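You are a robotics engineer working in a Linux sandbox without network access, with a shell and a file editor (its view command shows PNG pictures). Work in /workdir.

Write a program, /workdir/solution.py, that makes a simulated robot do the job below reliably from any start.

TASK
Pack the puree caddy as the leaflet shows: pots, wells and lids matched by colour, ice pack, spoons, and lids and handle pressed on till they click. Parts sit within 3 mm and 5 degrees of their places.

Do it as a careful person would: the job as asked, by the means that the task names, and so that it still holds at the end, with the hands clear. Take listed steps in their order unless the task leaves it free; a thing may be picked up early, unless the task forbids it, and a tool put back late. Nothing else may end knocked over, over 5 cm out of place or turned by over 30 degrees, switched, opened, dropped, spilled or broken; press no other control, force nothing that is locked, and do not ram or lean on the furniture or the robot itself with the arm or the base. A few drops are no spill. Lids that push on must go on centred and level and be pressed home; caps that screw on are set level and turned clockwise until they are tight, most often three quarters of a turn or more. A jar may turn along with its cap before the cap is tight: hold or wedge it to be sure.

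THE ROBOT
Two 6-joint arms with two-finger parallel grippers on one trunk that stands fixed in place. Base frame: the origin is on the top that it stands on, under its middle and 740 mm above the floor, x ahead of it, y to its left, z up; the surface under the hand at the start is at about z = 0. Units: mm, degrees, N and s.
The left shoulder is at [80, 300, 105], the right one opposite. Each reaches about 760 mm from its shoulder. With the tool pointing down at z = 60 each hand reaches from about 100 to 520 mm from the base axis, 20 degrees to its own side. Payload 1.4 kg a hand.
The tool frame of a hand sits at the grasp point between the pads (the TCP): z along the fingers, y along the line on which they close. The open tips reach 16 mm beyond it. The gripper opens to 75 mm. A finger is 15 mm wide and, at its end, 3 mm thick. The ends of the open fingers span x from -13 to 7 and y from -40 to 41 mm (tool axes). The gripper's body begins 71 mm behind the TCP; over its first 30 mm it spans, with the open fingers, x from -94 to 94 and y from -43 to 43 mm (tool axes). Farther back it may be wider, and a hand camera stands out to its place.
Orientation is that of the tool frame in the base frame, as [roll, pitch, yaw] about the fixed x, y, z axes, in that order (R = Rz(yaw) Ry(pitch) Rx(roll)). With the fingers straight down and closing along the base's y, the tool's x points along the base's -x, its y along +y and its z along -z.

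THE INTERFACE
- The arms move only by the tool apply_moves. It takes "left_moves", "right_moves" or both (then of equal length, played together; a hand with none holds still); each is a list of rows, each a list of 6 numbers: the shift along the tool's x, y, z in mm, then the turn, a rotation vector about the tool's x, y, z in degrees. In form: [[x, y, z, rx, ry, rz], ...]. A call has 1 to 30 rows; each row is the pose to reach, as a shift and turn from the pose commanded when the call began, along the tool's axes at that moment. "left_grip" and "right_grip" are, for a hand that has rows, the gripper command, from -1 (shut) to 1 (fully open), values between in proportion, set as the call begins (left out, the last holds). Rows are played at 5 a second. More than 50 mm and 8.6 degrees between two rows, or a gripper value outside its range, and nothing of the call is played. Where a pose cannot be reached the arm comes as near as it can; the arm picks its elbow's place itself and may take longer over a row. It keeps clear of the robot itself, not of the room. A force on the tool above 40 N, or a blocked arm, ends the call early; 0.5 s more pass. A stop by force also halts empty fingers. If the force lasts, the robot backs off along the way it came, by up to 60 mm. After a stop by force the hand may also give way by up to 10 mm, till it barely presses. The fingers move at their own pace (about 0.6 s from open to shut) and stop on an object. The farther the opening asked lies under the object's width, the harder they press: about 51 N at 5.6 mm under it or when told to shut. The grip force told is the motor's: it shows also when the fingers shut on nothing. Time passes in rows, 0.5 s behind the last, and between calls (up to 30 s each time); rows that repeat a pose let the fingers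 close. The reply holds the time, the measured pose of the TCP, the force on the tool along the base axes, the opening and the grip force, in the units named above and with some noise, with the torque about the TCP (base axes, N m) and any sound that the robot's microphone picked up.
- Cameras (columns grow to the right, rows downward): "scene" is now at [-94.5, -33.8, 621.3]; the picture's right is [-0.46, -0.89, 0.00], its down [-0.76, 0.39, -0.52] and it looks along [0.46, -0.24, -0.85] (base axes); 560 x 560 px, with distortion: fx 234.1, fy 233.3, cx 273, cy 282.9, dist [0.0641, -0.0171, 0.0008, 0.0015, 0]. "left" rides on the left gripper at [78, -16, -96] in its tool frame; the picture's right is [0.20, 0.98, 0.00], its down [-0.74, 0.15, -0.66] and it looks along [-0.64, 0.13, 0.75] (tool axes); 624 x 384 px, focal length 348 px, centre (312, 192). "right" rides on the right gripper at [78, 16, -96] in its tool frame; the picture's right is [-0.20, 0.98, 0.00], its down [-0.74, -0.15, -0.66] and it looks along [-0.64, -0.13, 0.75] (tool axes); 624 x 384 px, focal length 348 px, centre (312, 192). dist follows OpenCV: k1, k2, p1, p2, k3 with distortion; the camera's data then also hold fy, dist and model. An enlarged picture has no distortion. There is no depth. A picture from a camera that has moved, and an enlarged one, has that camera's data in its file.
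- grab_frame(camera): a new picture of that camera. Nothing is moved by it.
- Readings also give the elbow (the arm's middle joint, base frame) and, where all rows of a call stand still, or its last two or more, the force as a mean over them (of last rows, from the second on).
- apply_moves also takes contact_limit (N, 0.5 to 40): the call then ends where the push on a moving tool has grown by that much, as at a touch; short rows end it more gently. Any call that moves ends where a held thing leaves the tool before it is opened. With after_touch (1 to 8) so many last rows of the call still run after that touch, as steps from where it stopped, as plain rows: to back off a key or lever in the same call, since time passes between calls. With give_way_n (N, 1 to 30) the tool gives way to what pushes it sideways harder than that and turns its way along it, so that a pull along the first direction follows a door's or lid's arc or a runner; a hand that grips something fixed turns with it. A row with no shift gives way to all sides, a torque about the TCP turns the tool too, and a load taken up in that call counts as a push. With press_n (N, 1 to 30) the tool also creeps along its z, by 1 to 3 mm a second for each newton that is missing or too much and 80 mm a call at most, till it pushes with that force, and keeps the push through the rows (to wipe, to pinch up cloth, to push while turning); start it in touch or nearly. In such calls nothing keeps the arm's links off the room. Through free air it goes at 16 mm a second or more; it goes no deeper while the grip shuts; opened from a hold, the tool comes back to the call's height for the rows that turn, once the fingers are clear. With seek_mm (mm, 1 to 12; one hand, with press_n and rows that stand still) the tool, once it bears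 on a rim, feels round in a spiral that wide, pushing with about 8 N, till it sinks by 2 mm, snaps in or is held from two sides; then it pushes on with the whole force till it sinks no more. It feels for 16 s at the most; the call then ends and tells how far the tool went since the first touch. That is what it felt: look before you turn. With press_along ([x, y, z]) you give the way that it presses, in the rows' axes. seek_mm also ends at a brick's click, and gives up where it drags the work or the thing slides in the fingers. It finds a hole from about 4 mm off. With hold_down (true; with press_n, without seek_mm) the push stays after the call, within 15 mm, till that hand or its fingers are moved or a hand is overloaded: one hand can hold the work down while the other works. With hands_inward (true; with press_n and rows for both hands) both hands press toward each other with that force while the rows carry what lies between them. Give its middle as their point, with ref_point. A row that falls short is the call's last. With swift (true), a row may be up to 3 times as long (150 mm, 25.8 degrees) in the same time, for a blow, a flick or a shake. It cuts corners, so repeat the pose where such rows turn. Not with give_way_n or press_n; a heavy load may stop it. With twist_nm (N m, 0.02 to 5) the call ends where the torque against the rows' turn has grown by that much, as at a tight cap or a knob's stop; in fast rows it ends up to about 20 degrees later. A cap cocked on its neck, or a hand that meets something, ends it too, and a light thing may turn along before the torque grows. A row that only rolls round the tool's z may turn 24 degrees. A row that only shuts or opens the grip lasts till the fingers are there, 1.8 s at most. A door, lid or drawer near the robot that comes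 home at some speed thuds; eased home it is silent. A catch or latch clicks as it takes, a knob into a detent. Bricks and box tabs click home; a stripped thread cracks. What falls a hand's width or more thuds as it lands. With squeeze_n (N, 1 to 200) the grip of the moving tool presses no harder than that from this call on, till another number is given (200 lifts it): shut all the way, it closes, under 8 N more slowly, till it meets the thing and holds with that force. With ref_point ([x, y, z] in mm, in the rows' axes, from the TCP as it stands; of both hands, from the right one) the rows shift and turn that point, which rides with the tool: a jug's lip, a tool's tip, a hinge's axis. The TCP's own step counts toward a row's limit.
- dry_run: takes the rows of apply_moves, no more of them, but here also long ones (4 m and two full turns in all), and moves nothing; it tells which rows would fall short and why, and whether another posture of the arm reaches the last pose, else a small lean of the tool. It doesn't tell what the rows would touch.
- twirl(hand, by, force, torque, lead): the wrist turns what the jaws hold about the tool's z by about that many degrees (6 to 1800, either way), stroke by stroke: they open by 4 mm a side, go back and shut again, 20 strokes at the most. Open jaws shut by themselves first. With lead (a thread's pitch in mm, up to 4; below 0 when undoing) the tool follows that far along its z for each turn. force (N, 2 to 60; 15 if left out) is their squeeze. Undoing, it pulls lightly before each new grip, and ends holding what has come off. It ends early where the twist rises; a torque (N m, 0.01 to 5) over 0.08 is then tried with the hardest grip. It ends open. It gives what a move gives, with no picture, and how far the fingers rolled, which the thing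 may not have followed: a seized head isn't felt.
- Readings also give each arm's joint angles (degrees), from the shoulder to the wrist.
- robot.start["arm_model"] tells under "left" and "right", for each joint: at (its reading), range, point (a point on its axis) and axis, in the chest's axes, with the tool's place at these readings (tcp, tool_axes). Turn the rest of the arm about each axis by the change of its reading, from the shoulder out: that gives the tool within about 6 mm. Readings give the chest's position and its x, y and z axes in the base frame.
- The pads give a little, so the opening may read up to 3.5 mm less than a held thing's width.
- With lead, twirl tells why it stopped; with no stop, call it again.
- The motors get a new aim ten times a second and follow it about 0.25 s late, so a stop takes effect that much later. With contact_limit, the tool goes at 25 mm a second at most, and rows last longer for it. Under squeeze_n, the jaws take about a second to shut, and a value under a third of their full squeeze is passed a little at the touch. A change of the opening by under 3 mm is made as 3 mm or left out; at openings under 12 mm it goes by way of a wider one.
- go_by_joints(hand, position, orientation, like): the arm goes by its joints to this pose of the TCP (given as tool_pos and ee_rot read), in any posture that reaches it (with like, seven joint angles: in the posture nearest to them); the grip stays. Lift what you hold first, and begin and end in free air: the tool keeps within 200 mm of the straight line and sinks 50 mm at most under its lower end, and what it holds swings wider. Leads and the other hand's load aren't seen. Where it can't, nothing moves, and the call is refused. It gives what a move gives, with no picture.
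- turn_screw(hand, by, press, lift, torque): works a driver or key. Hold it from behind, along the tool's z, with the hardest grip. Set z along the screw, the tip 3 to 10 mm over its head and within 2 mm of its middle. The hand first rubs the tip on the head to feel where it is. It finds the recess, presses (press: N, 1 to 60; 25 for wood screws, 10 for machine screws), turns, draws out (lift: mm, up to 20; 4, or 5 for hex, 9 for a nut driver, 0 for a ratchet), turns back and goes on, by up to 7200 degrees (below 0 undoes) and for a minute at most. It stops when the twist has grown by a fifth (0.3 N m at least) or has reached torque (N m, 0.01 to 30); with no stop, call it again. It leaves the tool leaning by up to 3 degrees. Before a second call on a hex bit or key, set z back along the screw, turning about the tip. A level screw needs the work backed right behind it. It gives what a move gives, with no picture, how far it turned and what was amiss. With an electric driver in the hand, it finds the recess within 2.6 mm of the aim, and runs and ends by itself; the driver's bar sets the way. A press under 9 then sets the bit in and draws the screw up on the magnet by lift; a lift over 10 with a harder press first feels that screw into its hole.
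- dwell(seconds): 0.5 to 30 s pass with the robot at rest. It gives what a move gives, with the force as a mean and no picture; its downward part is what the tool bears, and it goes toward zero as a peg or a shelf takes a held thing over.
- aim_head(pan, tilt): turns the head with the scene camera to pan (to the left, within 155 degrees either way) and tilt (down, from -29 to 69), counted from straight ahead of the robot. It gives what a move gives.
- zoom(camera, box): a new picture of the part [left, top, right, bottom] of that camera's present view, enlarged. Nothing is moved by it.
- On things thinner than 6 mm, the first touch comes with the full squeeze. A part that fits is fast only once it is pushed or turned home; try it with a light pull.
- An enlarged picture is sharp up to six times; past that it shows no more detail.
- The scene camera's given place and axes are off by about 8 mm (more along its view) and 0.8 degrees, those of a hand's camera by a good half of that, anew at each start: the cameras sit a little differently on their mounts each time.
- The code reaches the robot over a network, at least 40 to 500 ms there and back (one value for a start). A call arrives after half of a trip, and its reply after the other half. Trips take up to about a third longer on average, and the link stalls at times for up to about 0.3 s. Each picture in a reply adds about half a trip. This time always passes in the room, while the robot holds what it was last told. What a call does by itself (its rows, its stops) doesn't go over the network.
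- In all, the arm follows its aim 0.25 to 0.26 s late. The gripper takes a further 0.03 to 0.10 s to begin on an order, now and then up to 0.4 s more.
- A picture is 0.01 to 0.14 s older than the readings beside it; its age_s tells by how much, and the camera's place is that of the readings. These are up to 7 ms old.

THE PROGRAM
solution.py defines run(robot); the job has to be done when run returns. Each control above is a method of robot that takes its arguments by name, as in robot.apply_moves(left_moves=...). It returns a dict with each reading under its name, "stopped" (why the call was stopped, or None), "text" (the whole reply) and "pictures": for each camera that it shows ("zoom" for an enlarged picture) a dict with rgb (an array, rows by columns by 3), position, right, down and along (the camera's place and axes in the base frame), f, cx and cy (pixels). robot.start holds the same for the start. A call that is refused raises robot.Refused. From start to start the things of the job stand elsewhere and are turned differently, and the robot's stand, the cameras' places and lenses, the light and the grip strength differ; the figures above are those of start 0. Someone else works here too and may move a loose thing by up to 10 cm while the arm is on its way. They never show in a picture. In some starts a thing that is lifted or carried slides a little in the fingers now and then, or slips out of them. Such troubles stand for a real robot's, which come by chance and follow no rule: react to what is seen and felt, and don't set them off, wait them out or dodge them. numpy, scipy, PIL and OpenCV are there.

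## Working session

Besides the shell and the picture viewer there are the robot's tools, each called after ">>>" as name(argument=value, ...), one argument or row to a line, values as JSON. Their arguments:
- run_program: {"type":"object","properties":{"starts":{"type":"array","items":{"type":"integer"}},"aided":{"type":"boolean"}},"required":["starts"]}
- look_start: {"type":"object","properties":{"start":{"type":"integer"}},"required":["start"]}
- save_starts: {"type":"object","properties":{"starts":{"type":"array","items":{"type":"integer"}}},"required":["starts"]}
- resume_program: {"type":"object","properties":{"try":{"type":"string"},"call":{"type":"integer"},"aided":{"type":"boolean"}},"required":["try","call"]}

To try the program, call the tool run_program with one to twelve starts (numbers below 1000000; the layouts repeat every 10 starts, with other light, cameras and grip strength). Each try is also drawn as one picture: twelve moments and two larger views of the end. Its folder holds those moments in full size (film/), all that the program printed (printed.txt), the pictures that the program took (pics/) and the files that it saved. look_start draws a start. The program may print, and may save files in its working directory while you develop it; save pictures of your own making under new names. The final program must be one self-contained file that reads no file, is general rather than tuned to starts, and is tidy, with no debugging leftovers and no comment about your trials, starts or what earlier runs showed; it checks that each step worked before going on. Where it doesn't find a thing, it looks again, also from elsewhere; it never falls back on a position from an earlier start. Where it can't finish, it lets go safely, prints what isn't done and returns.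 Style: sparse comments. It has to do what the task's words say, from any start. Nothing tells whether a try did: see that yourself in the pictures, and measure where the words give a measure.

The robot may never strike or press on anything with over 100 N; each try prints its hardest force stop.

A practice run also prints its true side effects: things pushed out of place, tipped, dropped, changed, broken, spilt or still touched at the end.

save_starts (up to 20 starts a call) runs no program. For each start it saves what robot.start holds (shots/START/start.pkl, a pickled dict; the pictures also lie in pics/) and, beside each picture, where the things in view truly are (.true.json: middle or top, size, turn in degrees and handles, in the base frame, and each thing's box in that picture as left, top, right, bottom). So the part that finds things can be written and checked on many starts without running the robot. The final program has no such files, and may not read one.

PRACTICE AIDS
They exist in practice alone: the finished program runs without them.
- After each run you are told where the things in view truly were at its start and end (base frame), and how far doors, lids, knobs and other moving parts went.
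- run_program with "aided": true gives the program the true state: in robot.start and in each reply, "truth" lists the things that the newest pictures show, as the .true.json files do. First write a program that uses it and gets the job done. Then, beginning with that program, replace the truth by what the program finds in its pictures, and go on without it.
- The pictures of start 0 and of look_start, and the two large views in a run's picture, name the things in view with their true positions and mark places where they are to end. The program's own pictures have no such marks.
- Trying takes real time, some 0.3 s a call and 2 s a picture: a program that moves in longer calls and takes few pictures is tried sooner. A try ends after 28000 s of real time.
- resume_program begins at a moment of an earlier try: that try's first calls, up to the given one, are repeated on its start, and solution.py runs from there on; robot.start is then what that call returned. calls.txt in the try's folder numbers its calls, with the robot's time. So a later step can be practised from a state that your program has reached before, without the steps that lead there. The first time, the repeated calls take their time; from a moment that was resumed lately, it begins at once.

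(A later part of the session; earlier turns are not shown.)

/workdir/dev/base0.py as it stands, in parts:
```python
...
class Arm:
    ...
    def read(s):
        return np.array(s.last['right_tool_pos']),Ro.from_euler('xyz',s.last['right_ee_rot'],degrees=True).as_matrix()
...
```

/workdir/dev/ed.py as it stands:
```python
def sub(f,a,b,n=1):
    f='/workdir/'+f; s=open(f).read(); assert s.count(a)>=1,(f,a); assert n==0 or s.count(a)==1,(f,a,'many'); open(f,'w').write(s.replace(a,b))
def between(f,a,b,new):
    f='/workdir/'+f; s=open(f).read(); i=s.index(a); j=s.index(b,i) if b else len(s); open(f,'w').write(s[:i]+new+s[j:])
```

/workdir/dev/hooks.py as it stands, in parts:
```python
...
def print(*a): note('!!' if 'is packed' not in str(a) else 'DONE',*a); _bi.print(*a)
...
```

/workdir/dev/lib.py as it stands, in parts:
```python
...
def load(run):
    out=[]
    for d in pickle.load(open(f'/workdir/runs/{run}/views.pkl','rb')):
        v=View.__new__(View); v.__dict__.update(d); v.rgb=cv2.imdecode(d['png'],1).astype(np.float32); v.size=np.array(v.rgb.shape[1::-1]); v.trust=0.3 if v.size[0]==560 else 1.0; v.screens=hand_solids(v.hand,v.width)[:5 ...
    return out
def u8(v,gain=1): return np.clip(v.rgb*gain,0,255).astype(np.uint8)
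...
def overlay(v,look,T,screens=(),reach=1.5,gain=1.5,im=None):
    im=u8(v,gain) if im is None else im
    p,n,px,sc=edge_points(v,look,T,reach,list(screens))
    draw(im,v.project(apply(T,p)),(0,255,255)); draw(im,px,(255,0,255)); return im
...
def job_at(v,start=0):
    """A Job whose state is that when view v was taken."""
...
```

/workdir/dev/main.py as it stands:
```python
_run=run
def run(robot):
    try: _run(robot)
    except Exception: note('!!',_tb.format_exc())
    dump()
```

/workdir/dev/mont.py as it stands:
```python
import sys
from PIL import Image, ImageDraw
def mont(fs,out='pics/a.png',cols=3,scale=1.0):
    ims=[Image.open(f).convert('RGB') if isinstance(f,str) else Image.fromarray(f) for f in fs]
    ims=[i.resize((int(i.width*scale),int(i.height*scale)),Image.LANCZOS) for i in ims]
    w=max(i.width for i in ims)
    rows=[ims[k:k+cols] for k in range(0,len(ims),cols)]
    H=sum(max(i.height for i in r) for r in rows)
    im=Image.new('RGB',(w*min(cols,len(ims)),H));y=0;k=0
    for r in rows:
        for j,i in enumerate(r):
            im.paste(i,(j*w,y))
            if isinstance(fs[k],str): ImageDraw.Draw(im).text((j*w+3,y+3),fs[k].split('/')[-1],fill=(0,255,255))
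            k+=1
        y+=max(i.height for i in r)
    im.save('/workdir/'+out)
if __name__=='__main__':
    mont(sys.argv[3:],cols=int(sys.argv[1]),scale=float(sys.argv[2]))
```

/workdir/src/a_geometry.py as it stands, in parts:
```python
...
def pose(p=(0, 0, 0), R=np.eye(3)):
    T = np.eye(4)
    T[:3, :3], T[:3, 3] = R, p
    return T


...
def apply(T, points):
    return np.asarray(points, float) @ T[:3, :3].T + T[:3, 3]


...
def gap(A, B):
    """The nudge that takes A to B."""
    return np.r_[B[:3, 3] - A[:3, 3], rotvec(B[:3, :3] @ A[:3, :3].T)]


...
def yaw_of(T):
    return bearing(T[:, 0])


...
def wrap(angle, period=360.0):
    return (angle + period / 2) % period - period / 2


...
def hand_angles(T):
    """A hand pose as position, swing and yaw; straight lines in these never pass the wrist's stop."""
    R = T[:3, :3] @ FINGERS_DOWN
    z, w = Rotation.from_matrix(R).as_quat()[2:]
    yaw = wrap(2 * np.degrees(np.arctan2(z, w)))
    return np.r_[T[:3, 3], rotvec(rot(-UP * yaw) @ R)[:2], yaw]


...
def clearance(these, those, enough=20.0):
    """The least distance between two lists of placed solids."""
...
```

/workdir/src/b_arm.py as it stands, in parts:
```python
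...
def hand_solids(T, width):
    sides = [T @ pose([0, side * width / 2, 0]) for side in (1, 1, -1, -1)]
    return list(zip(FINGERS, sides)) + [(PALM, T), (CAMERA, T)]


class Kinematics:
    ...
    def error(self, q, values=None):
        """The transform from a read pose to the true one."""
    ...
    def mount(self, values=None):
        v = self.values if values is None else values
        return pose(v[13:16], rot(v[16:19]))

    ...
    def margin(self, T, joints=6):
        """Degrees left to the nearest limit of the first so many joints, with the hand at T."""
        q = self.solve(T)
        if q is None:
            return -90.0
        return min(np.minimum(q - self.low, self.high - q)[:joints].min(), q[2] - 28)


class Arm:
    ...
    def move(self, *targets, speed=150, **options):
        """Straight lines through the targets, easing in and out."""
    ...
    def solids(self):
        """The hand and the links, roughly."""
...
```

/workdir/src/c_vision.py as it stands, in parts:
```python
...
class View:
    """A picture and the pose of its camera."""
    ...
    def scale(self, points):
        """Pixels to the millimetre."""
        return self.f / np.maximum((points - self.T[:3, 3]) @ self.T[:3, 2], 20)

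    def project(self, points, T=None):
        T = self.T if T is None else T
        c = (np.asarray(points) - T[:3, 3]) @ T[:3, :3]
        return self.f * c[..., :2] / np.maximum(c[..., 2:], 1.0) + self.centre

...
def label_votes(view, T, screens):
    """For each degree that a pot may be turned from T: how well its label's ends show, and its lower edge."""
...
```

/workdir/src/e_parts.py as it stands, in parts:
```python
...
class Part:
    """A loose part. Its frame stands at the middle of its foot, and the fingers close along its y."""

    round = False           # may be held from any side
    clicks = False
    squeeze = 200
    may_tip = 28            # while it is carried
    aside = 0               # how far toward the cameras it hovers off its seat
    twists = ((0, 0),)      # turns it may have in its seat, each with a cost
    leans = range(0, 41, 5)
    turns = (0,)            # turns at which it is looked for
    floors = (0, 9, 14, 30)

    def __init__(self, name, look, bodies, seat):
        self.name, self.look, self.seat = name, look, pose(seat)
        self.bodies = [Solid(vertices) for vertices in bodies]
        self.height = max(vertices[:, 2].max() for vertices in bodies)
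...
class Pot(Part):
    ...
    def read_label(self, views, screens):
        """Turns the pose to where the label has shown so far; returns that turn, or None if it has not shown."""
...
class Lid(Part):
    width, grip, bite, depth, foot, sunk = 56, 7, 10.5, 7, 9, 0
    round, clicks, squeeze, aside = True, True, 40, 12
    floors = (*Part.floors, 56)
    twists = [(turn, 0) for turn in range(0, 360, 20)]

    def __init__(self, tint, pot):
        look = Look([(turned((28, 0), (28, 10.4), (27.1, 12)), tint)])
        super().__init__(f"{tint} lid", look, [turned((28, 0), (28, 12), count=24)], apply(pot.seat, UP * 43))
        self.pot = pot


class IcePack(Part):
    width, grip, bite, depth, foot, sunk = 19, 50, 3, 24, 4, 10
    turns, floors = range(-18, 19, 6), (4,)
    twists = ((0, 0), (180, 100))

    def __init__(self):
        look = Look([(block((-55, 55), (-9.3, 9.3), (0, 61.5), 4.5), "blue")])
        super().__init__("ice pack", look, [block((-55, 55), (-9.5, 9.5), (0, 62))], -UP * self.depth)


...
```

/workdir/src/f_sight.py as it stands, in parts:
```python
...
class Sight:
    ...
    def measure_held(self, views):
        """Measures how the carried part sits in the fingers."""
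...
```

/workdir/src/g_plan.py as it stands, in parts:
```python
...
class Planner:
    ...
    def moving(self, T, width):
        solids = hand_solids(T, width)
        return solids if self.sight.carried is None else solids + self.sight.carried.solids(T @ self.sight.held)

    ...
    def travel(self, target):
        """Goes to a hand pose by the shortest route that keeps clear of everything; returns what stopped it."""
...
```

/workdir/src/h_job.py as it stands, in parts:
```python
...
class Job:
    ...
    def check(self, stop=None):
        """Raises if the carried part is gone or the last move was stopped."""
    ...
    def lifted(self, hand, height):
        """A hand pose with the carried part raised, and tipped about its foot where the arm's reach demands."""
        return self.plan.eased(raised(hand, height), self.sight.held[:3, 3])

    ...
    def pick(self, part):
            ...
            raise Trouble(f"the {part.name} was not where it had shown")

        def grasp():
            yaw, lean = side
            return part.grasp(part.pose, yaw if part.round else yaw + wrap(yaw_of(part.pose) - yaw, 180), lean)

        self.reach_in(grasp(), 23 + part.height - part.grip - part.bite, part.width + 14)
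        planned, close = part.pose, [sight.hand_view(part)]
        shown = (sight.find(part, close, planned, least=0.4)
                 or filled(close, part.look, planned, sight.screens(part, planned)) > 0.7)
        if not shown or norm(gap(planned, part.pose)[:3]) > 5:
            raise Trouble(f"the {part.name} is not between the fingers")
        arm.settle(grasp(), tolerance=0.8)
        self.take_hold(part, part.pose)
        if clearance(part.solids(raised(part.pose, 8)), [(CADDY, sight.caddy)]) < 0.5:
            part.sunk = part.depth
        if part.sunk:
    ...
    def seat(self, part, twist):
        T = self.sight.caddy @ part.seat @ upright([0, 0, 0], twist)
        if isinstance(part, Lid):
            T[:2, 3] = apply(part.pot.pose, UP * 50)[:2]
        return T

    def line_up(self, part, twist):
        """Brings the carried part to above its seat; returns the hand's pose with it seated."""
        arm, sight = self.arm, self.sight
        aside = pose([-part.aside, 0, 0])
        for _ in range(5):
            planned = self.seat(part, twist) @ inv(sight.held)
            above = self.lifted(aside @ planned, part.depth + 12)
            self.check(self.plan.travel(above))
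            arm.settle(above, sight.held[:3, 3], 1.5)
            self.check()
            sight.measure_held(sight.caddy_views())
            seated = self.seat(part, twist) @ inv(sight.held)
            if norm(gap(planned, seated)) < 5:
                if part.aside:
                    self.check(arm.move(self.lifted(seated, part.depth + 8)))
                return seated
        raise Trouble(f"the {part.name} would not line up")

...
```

```bash
cd /workdir/dev; ls ../runs/040_start508/pics | grep png | awk -F_ '$1>420 && $1<445' | tr '\n' ' '; cat ../runs/040_start508/pics/440_zoom.json | head -c 700; echo; cat > t_ice2.py <<'E'
from lib import *
from PIL import Image
vs=load('041_start508')
k=[i for i,v in enumerate(vs) if v.part=='ice pack']
print([(i,vs[i].tag,vs[i].size[0],vs[i].carried) for i in k])
ref=[vs[i] for i in k if vs[i].tag=='pick' and vs[i].carried]
def pic(n):
    d=json.load(open(f'/workdir/runs/040_start508/pics/{n}.json')); d['rgb']=np.array(Image.open(f'/workdir/runs/040_start508/pics/{n}.png').convert('RGB')); return d
j=job_at(ref[0],8); kin=j.arm.kin
h=View(pic('439_zoom'),kin.error(ref[0].q),kin.mount()); h.white=ref[0].white
hand=h.T@inv(ref[0].T)@ref[0].hand; h.screens=hand_solids(hand,18.6)[:5]
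s=View(pic('440_zoom'),ref[1].T@inv(ref[1].given)); s.white=ref[1].white; s.trust=.3; s.screens=hand_solids(hand,18.6)
print(hand_angles(hand),hand_angles(ref[0].hand))
j.arm.read=inv(kin.error(j.arm.q))@hand
for name,views in (('both',[h,s]),('hand',[h])):
    j.sight.held=ref[0].held; j.sight.measure_held(views); print(name,gap(np.eye(4),j.sight.held@inv(ref[0].held)))
    if name=='both': T=j.sight.carried.pose
p=j.sight.carried
mont([overlay(h,p.look,T),overlay(s,p.look,T)],cols=2)
E
python3 t_ice2.py
```

```text
421_right.png 422_zoom.png 424_right.png 425_zoom.png 432_zoom.png 439_zoom.png 440_zoom.png {"position": [-89.1, -32.5, 626.0], "right": [-0.4167, -0.909, 0.0], "down": [-0.7454, 0.3417, -0.5724], "along": [0.5203, -0.2385, -0.82], "f": 1410.4, "cx": 774.7, "cy": 368.4, "age_s": 0.023}
[(106, 'check_round', np.int64(624), None), (107, 'check_round', np.int64(560), None), (108, 'pick', np.int64(624), None), (109, 'pick', np.int64(624), 'ice pack'), (110, 'pick', np.int64(560), 'ice pack'), (111, 'caddy_views', np.int64(624), 'ice pack'), (112, 'track_caddy', np.int64(560), 'ice pack'), (113, 'caddy_views', np.int64(624), None), (114, 'track_caddy', np.int64(560), None)]
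[443.79   3.76  78.69   0.01 -24.88  84.59] [442.99   0.81  80.1    0.17 -24.73  84.13]
both [ 1.14 -0.19 -3.84  1.44  0.37 -0.08]
hand [-2.   -1.3   0.52  0.38 -1.22 -0.69]
```

```bash
cd /workdir/dev; cat >> t_ice2.py <<'E'
v=vs[111]; read=inv(kin.error(v.q))@v.hand
print('041 hover as read',read[:3,3],Rotation.from_matrix(read[:3,:3]).as_euler('xyz',degrees=True),v.q,'true',hand_angles(v.hand),'caddy',v.caddy[:3,3])
q=np.array([6.2,-6.8,114.5,74.3,64.9,-75.4]); r=pose([276.4,-244.6,107.7],Rotation.from_euler('xyz',[171.2,23.6,-100.7],degrees=True).as_matrix())
print('040 stop true',hand_angles(kin.error(q)@r))
for p in j.sight.parts[:8]: p.packed=True
j.sight.held=ref[0].held; j.sight.measure_held([h,s]); p=j.sight.carried
j.arm.command_known=True
def mv(*way,**k):
    for T in way[-16:]: print(hand_angles(T),(T@j.sight.held)[:3,3],round(kin.margin(T),1),round(clearance(j.plan.moving(T,18.6),j.sight.solids(p)),1))
    return 'x'
j.arm.move=mv
j.plan.travel(j.lifted(j.seat(p,0)@inv(j.sight.held),p.depth+12))
E
python3 t_ice2.py | tail -19
```

```text
hand [-2.   -1.3   0.52  0.38 -1.22 -0.69]
041 hover as read [ 285.84 -243.8    91.99] [171.7  24.1 -99.2] [  6.   -4.5 116.   70.5  64.7 -77. ] true [ 307.04 -242.26   92.95    1.38  -25.26   85.59] caddy [ 306.95 -239.48   30.  ]
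040 stop true [ 297.55 -242.97  108.56    1.89  -24.95   84.15]
[ 330.64 -131.26  190.      0.45  -25.09   84.82] [ 330.95 -130.69  140.83] 6.2 20.0
[ 327.73 -144.91  190.      0.57  -25.14   84.88] [ 327.95 -144.29  140.83] 5.3 20.0
[ 324.81 -158.56  190.      0.68  -25.19   84.94] [ 324.95 -157.88  140.83] 4.3 20.0
[ 321.9  -172.21  190.      0.79  -25.24   85.  ] [ 321.95 -171.48  140.83] 3.2 20.0
[ 318.99 -185.86  190.     -0.1   -25.81   85.27] [ 319.81 -184.7   140.84] 3.1 20.0
[ 316.08 -199.51  190.     -1.28  -26.42   85.62] [ 317.92 -197.91  140.88] 3.1 20.0
[ 313.17 -213.16  190.     -2.62  -26.95   86.  ] [ 316.14 -211.19  140.95] 3.0 20.0
[ 310.26 -226.81  190.     -4.09  -27.35   86.41] [ 314.46 -224.56  141.06] 2.9 20.0
[ 307.35 -240.46  190.     -5.68  -27.61   86.85] [ 312.86 -238.06  141.19] 2.7 20.0
[ 307.35 -240.46  175.88   -2.48  -26.67   86.14] [ 310.18 -238.7   126.82] 2.8 20.0
[ 307.35 -240.46  161.76    0.68  -25.7    85.43] [ 307.51 -239.35  112.6 ] 3.0 20.0
[ 307.35 -240.46  147.64    1.34  -25.49   85.29] [ 306.95 -239.48   98.48] 5.5 20.0
[ 307.35 -240.46  133.52    1.34  -25.49   85.29] [ 306.95 -239.48   84.36] 8.7 20.0
[ 307.35 -240.46  119.4     1.34  -25.49   85.29] [ 306.95 -239.48   70.24] 11.9 14.9
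[ 307.35 -240.46  105.28    1.34  -25.49   85.29] [ 306.95 -239.48   56.12] 15.2 11.7
[ 307.35 -240.46   91.16    1.34  -25.49   85.29] [ 306.95 -239.48   42.  ] 18.4 11.7
```

```bash
cd /workdir; grep -a -A11 "== pea pot" runs/037_start301/notes.txt | cut -c1-170;  grep -a -A12 "== green lid" runs/037_start301/notes.txt | cut -c1-170; cd dev; cat > t_yaw.py <<'E'
from lib import *
vs=load('037_start301')
for i,v in enumerate(vs):
    if v.tag in('track_caddy',) and v.poses['pea pot'] is not None and v.poses['pea pot'][1,3]<-200 and v.carried!='pea pot':
        j=job_at(v,1); p=j.P['pea pot']; p.votes=0; y0=yaw_of(p.pose)
        r=p.read_label([vs[i-1],v] if vs[i-1].tag=='caddy_views' else [v],j.sight.solids(p))
        print(i,int(v.t),v.part,None if r is None else round(float(wrap(yaw_of(p.pose)-yaw_of(v.caddy))),1),end=' | ')
E
python3 t_yaw.py
```

```text
 138 == pea pot [257.5,-42.3,13.8] -91.92 yaw 18 lean 0 twist 0
 142 !! moved ice pack [0.2,1.8,-0.4,-8.6]
 142 == pea pot [257.7,-42.5,12.9] -91.92 yaw 18 lean 0 twist 0
 167 !!measure_held [3.3,1.1,-2.8,-0.1,0.6,-0.]
 177   caddy_views [0.1,0.,-0.,-0.5,-0.5,-0.1,-0.1,-0.1,-0.1]
 177 !!measure_held [-0.,-1.2,2.9,0.,-2.3,-0.]
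 206   lower True [0.1,-0.1,-2.1,-0.1,0.1,-0.1] [-1.1,-0.4,4.6]
 212   caddy_views [-0.1,-0.,-0.,-0.,0.3,-0.8,-0.,-0.2,0.1]
 212   inspect [-0.8,0.1,-0.9,-0.1,1.,-0.] 0.95 218.00
 215 == plum pot [343.7,-37.8,11.6] -71.92 yaw 48 lean 0 twist 0
 220 !! moved ice pack [-1.6,-4.9,-0.1,5.4]
 220 == plum pot [343.7,-38.3,11.] -71.92 yaw 48 lean 0 twist 0
 243   measure_held [1.3,-0.6,-1.2,-0.5,-0.1,-0.]
 251   caddy_views [0.1,0.,-0.,-0.6,0.7,-0.1,-0.1,0.,0.1]
 543 == green lid [331.8,-434.1,8.3] -94.92 yaw -14 lean 25 twist 0
 546 !! moved yellow lid [3.,-3.2,-5.5,0.]
 546 !! moved near spoon [8.7,-1.8,-0.1,0.1]
 546 == green lid [331.,-433.4,7.7] -94.92 yaw -14 lean 20 twist 0
 565   measure_held [-0.5,0.8,-0.3,-0.,0.1,-0.]
 571   caddy_views [-0.,0.,0.,-0.1,0.2,0.1,0.1,-0.3,0.2]
 571   measure_held [-0.3,1.,0.1,-0.3,-0.,-0.]
 583   lower True [0.1,-0.,0.3,0.1,-0.1,0.] [0.6,-0.4,7.1]
 590    heard: snap F [-2.5,0.,18.5]
 596   caddy_views [0.1,-0.,0.,0.5,-0.2,-0.4,0.1,-0.2,-0.1]
 596   inspect [1.9,-0.6,-1.2,-0.2,-0.1,0.] 0.81 210.00
 600 == purple lid [245.8,-432.7,8.5] -94.92 yaw -44 lean 0 twist 80
 604 !! moved near spoon [-12.9,2.2,0.4,0.1]
 604 == purple lid [246.3,-432.9,8.8] -94.92 yaw -44 lean 0 twist 80
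 623   measure_held [0.4,1.4,0.1,0.2,-0.6,0.]
 630   caddy_views [0.,-0.,-0.,-0.8,0.8,-0.3,-0.2,-0.1,0.1]
53 212 pea pot None | 62 251 plum pot None | 64 257 plum pot None | 66 264 plum pot None | 68 272 plum pot None | 70 278 plum pot None | 79 345 plum pot None | 81 370 plum pot None | 101 462 banana pot None | 103 487 banana pot None | 110 518 orange lid None | 112 539 orange lid None | 121 571 green lid None | 123 596 green lid None | 132 630 purple lid None | 134 651 purple lid None | 141 686 yellow lid None | 143 709 yellow lid None | 150 753 ice pack None | 152 776 ice pack None | 159 819 far spoon None | 161 853 far spoon None | 168 895 near spoon None | 170 918 near spoon None | 177 977 handle None | 179 989 handle None | 181 1026 handle None | 
```

```bash
cd /workdir/dev; cat > t_yaw2.py <<'E'
from lib import *
for d in sorted(glob.glob('/workdir/runs/03[78]_*')+glob.glob('/workdir/runs/041_*')):
    run=d.split('/')[-1]; vs=load(run); st=int(run.split('start')[1]); out=[]
    for name in ('carrot pot','pea pot','plum pot','banana pot'):
        votes=0; best=[]
        for i,v in enumerate(vs):
            if v.part==name and v.poses[name] is not None and v.tag in('check_round','pick','caddy_views','track_caddy') and (v.carried==name or v.tag in('check_round','pick')):
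                j=job_at(v,st); p=j.P[name]
                T=p.pose if v.carried is None else v.hand@v.held
                votes=votes+label_votes(v,T,j.sight.solids(p))
        if isinstance(votes,int): continue
        ends,edge=votes; b=(edge+10*ends).argmax(); out.append('%5.1f %4.2f %4d'%(edge[b],ends[b],wrap(b)))
    print(st,' | '.join(out))
vs=load('037_start301')
k=[i for i,v in enumerate(vs) if v.part=='pea pot' and v.tag in('check_round','pick','caddy_views','track_caddy')]
ims=[]
for i in k:
    v=vs[i]; T=v.poses['pea pot'] if v.carried is None else v.hand@v.held
    c=v.project(apply(T,[0,0,30])); r=v.scale(T[:3,3])*48
    M=np.array([[120/r,0,120-c[0]*120/r],[0,120/r,120-c[1]*120/r]]); ims.append(cv2.warpAffine(u8(v,1.3),M,(240,240),flags=cv2.INTER_CUBIC))
mont(ims,cols=6)
E
python3 t_yaw2.py
```

```text
300  30.7 1.74    1 |  49.3 1.67    1 |  52.0 2.17    0 |  55.7 1.32    0
301  33.2 1.62    1 |  56.5 2.73    1 | 131.7 6.29    0 |  67.8 2.87    0
302  33.2 1.39    0 |  45.9 1.30    0 |  45.7 1.89   -6 |  60.0 2.19    2
304  34.6 1.66    2 |  53.1 1.97    0 |  53.8 2.23    0 |  35.3 2.13    1
305  27.9 1.69    1 |  51.6 1.75    0 |  69.6 3.41   -1 |  40.2 1.12    1
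306  39.7 2.35    1 |  39.8 1.08    1 |  51.7 2.30   -1 |  36.7 1.16    3
308  26.8 2.53    1 |  43.9 1.12    2 |  51.3 2.15    0 |  57.4 1.48    3
309  43.0 2.39    0 |  49.3 1.69    0 |  49.4 2.31   -3 |  36.2 1.54    0
400  33.7 1.91    1 |  50.1 2.69    0 |  54.2 2.37    1 |  58.3 2.51    3
401  32.5 1.42    0 |  46.7 1.65    0 |  55.0 2.34    0 |  41.5 1.82    2
402  29.3 1.83    1 |  46.5 1.21    0 |  52.4 2.24   -3 |  57.8 1.38    1
403  35.5 1.76    1 |  51.2 2.04    0 |  53.7 2.25    0 |  35.8 1.74    0
404  34.2 1.88    1 |  51.5 1.60    0 |  49.1 1.76   -2 |  31.1 2.46    0
405  33.4 1.66   -1 |  67.8 2.43    0 |  55.4 2.27    0 |  28.0 1.39    1
406  38.3 2.34    1 |  42.7 1.29    1 |  51.7 2.52    0 |  52.9 2.35    2
407  34.8 1.86    0 |  50.1 1.86    1 |  50.3 2.40    0 |  35.4 1.26   -2
408  25.4 2.83    1 |  44.2 0.93    3 |  45.9 2.16    0 |  40.3 1.25    0
409  30.2 1.90    0 |  46.1 1.23    0 |  52.7 2.16   -2 |  18.3 0.64    3
417  34.8 1.94    0 |  39.9 1.36   -2 |  50.2 2.39   -1 |  60.7 1.14    1
502   6.0 2.33   -1 |  45.1 1.50    1 |  51.1 2.15   -2 |  57.1 1.44   -1
506  33.6 2.01   -1 |  37.1 1.30   -1 |  54.3 2.89   -2 |  59.2 1.47   -1
508  26.0 2.63   -1 |  43.8 1.64    0 |  53.5 2.29    0 |  59.7 1.91    0
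```

View /workdir/pics/a.png

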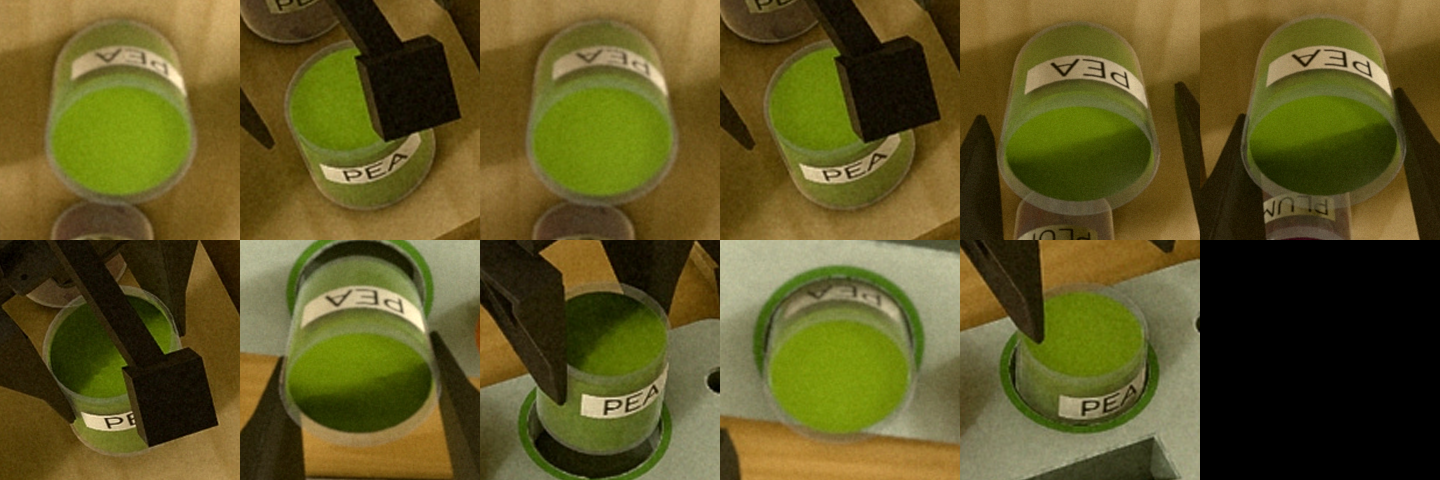

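```bash
cd /workdir/dev; cat > e51.py <<'E'
from ed import *
P,J='src/e_parts.py','src/h_job.py'
sub(P,'''    aside = 0               # how far toward the cameras it hovers off its seat
''','''    hover = (0, 0, 0)       # where it is lined up, from just over its seat
''')
sub(P,'''    round, clicks, squeeze, aside = True, True, 40, 12
''','''    round, clicks, squeeze = True, True, 40
    hover = (-12, 0, 0)  # toward the cameras
''')
sub(P,'''    turns, floors = range(-18, 19, 6), (4,)
''','''    turns, floors = range(-18, 19, 6), (4,)
    hover = (0, 0, 31)  # above the lids
''')
sub(J,'''        aside = pose([-part.aside, 0, 0])
''','')
sub(J,'self.lifted(aside @ planned,','self.lifted(pose(part.hover) @ planned,')
sub(J,'''                if part.aside:
                    self.check(arm.move(self.lifted(seated, part.depth + 8)))
''','''                if any(part.hover):
                    self.check(arm.move(self.lifted(seated, part.depth + 8), speed=40))
''')
sub(J,'planned, least=0.4)','planned, least=0.25)')
E
PYTHONPATH=. python3 e51.py; cd ..; dev/build.sh dev/main.py
```

```text
(no output)
```

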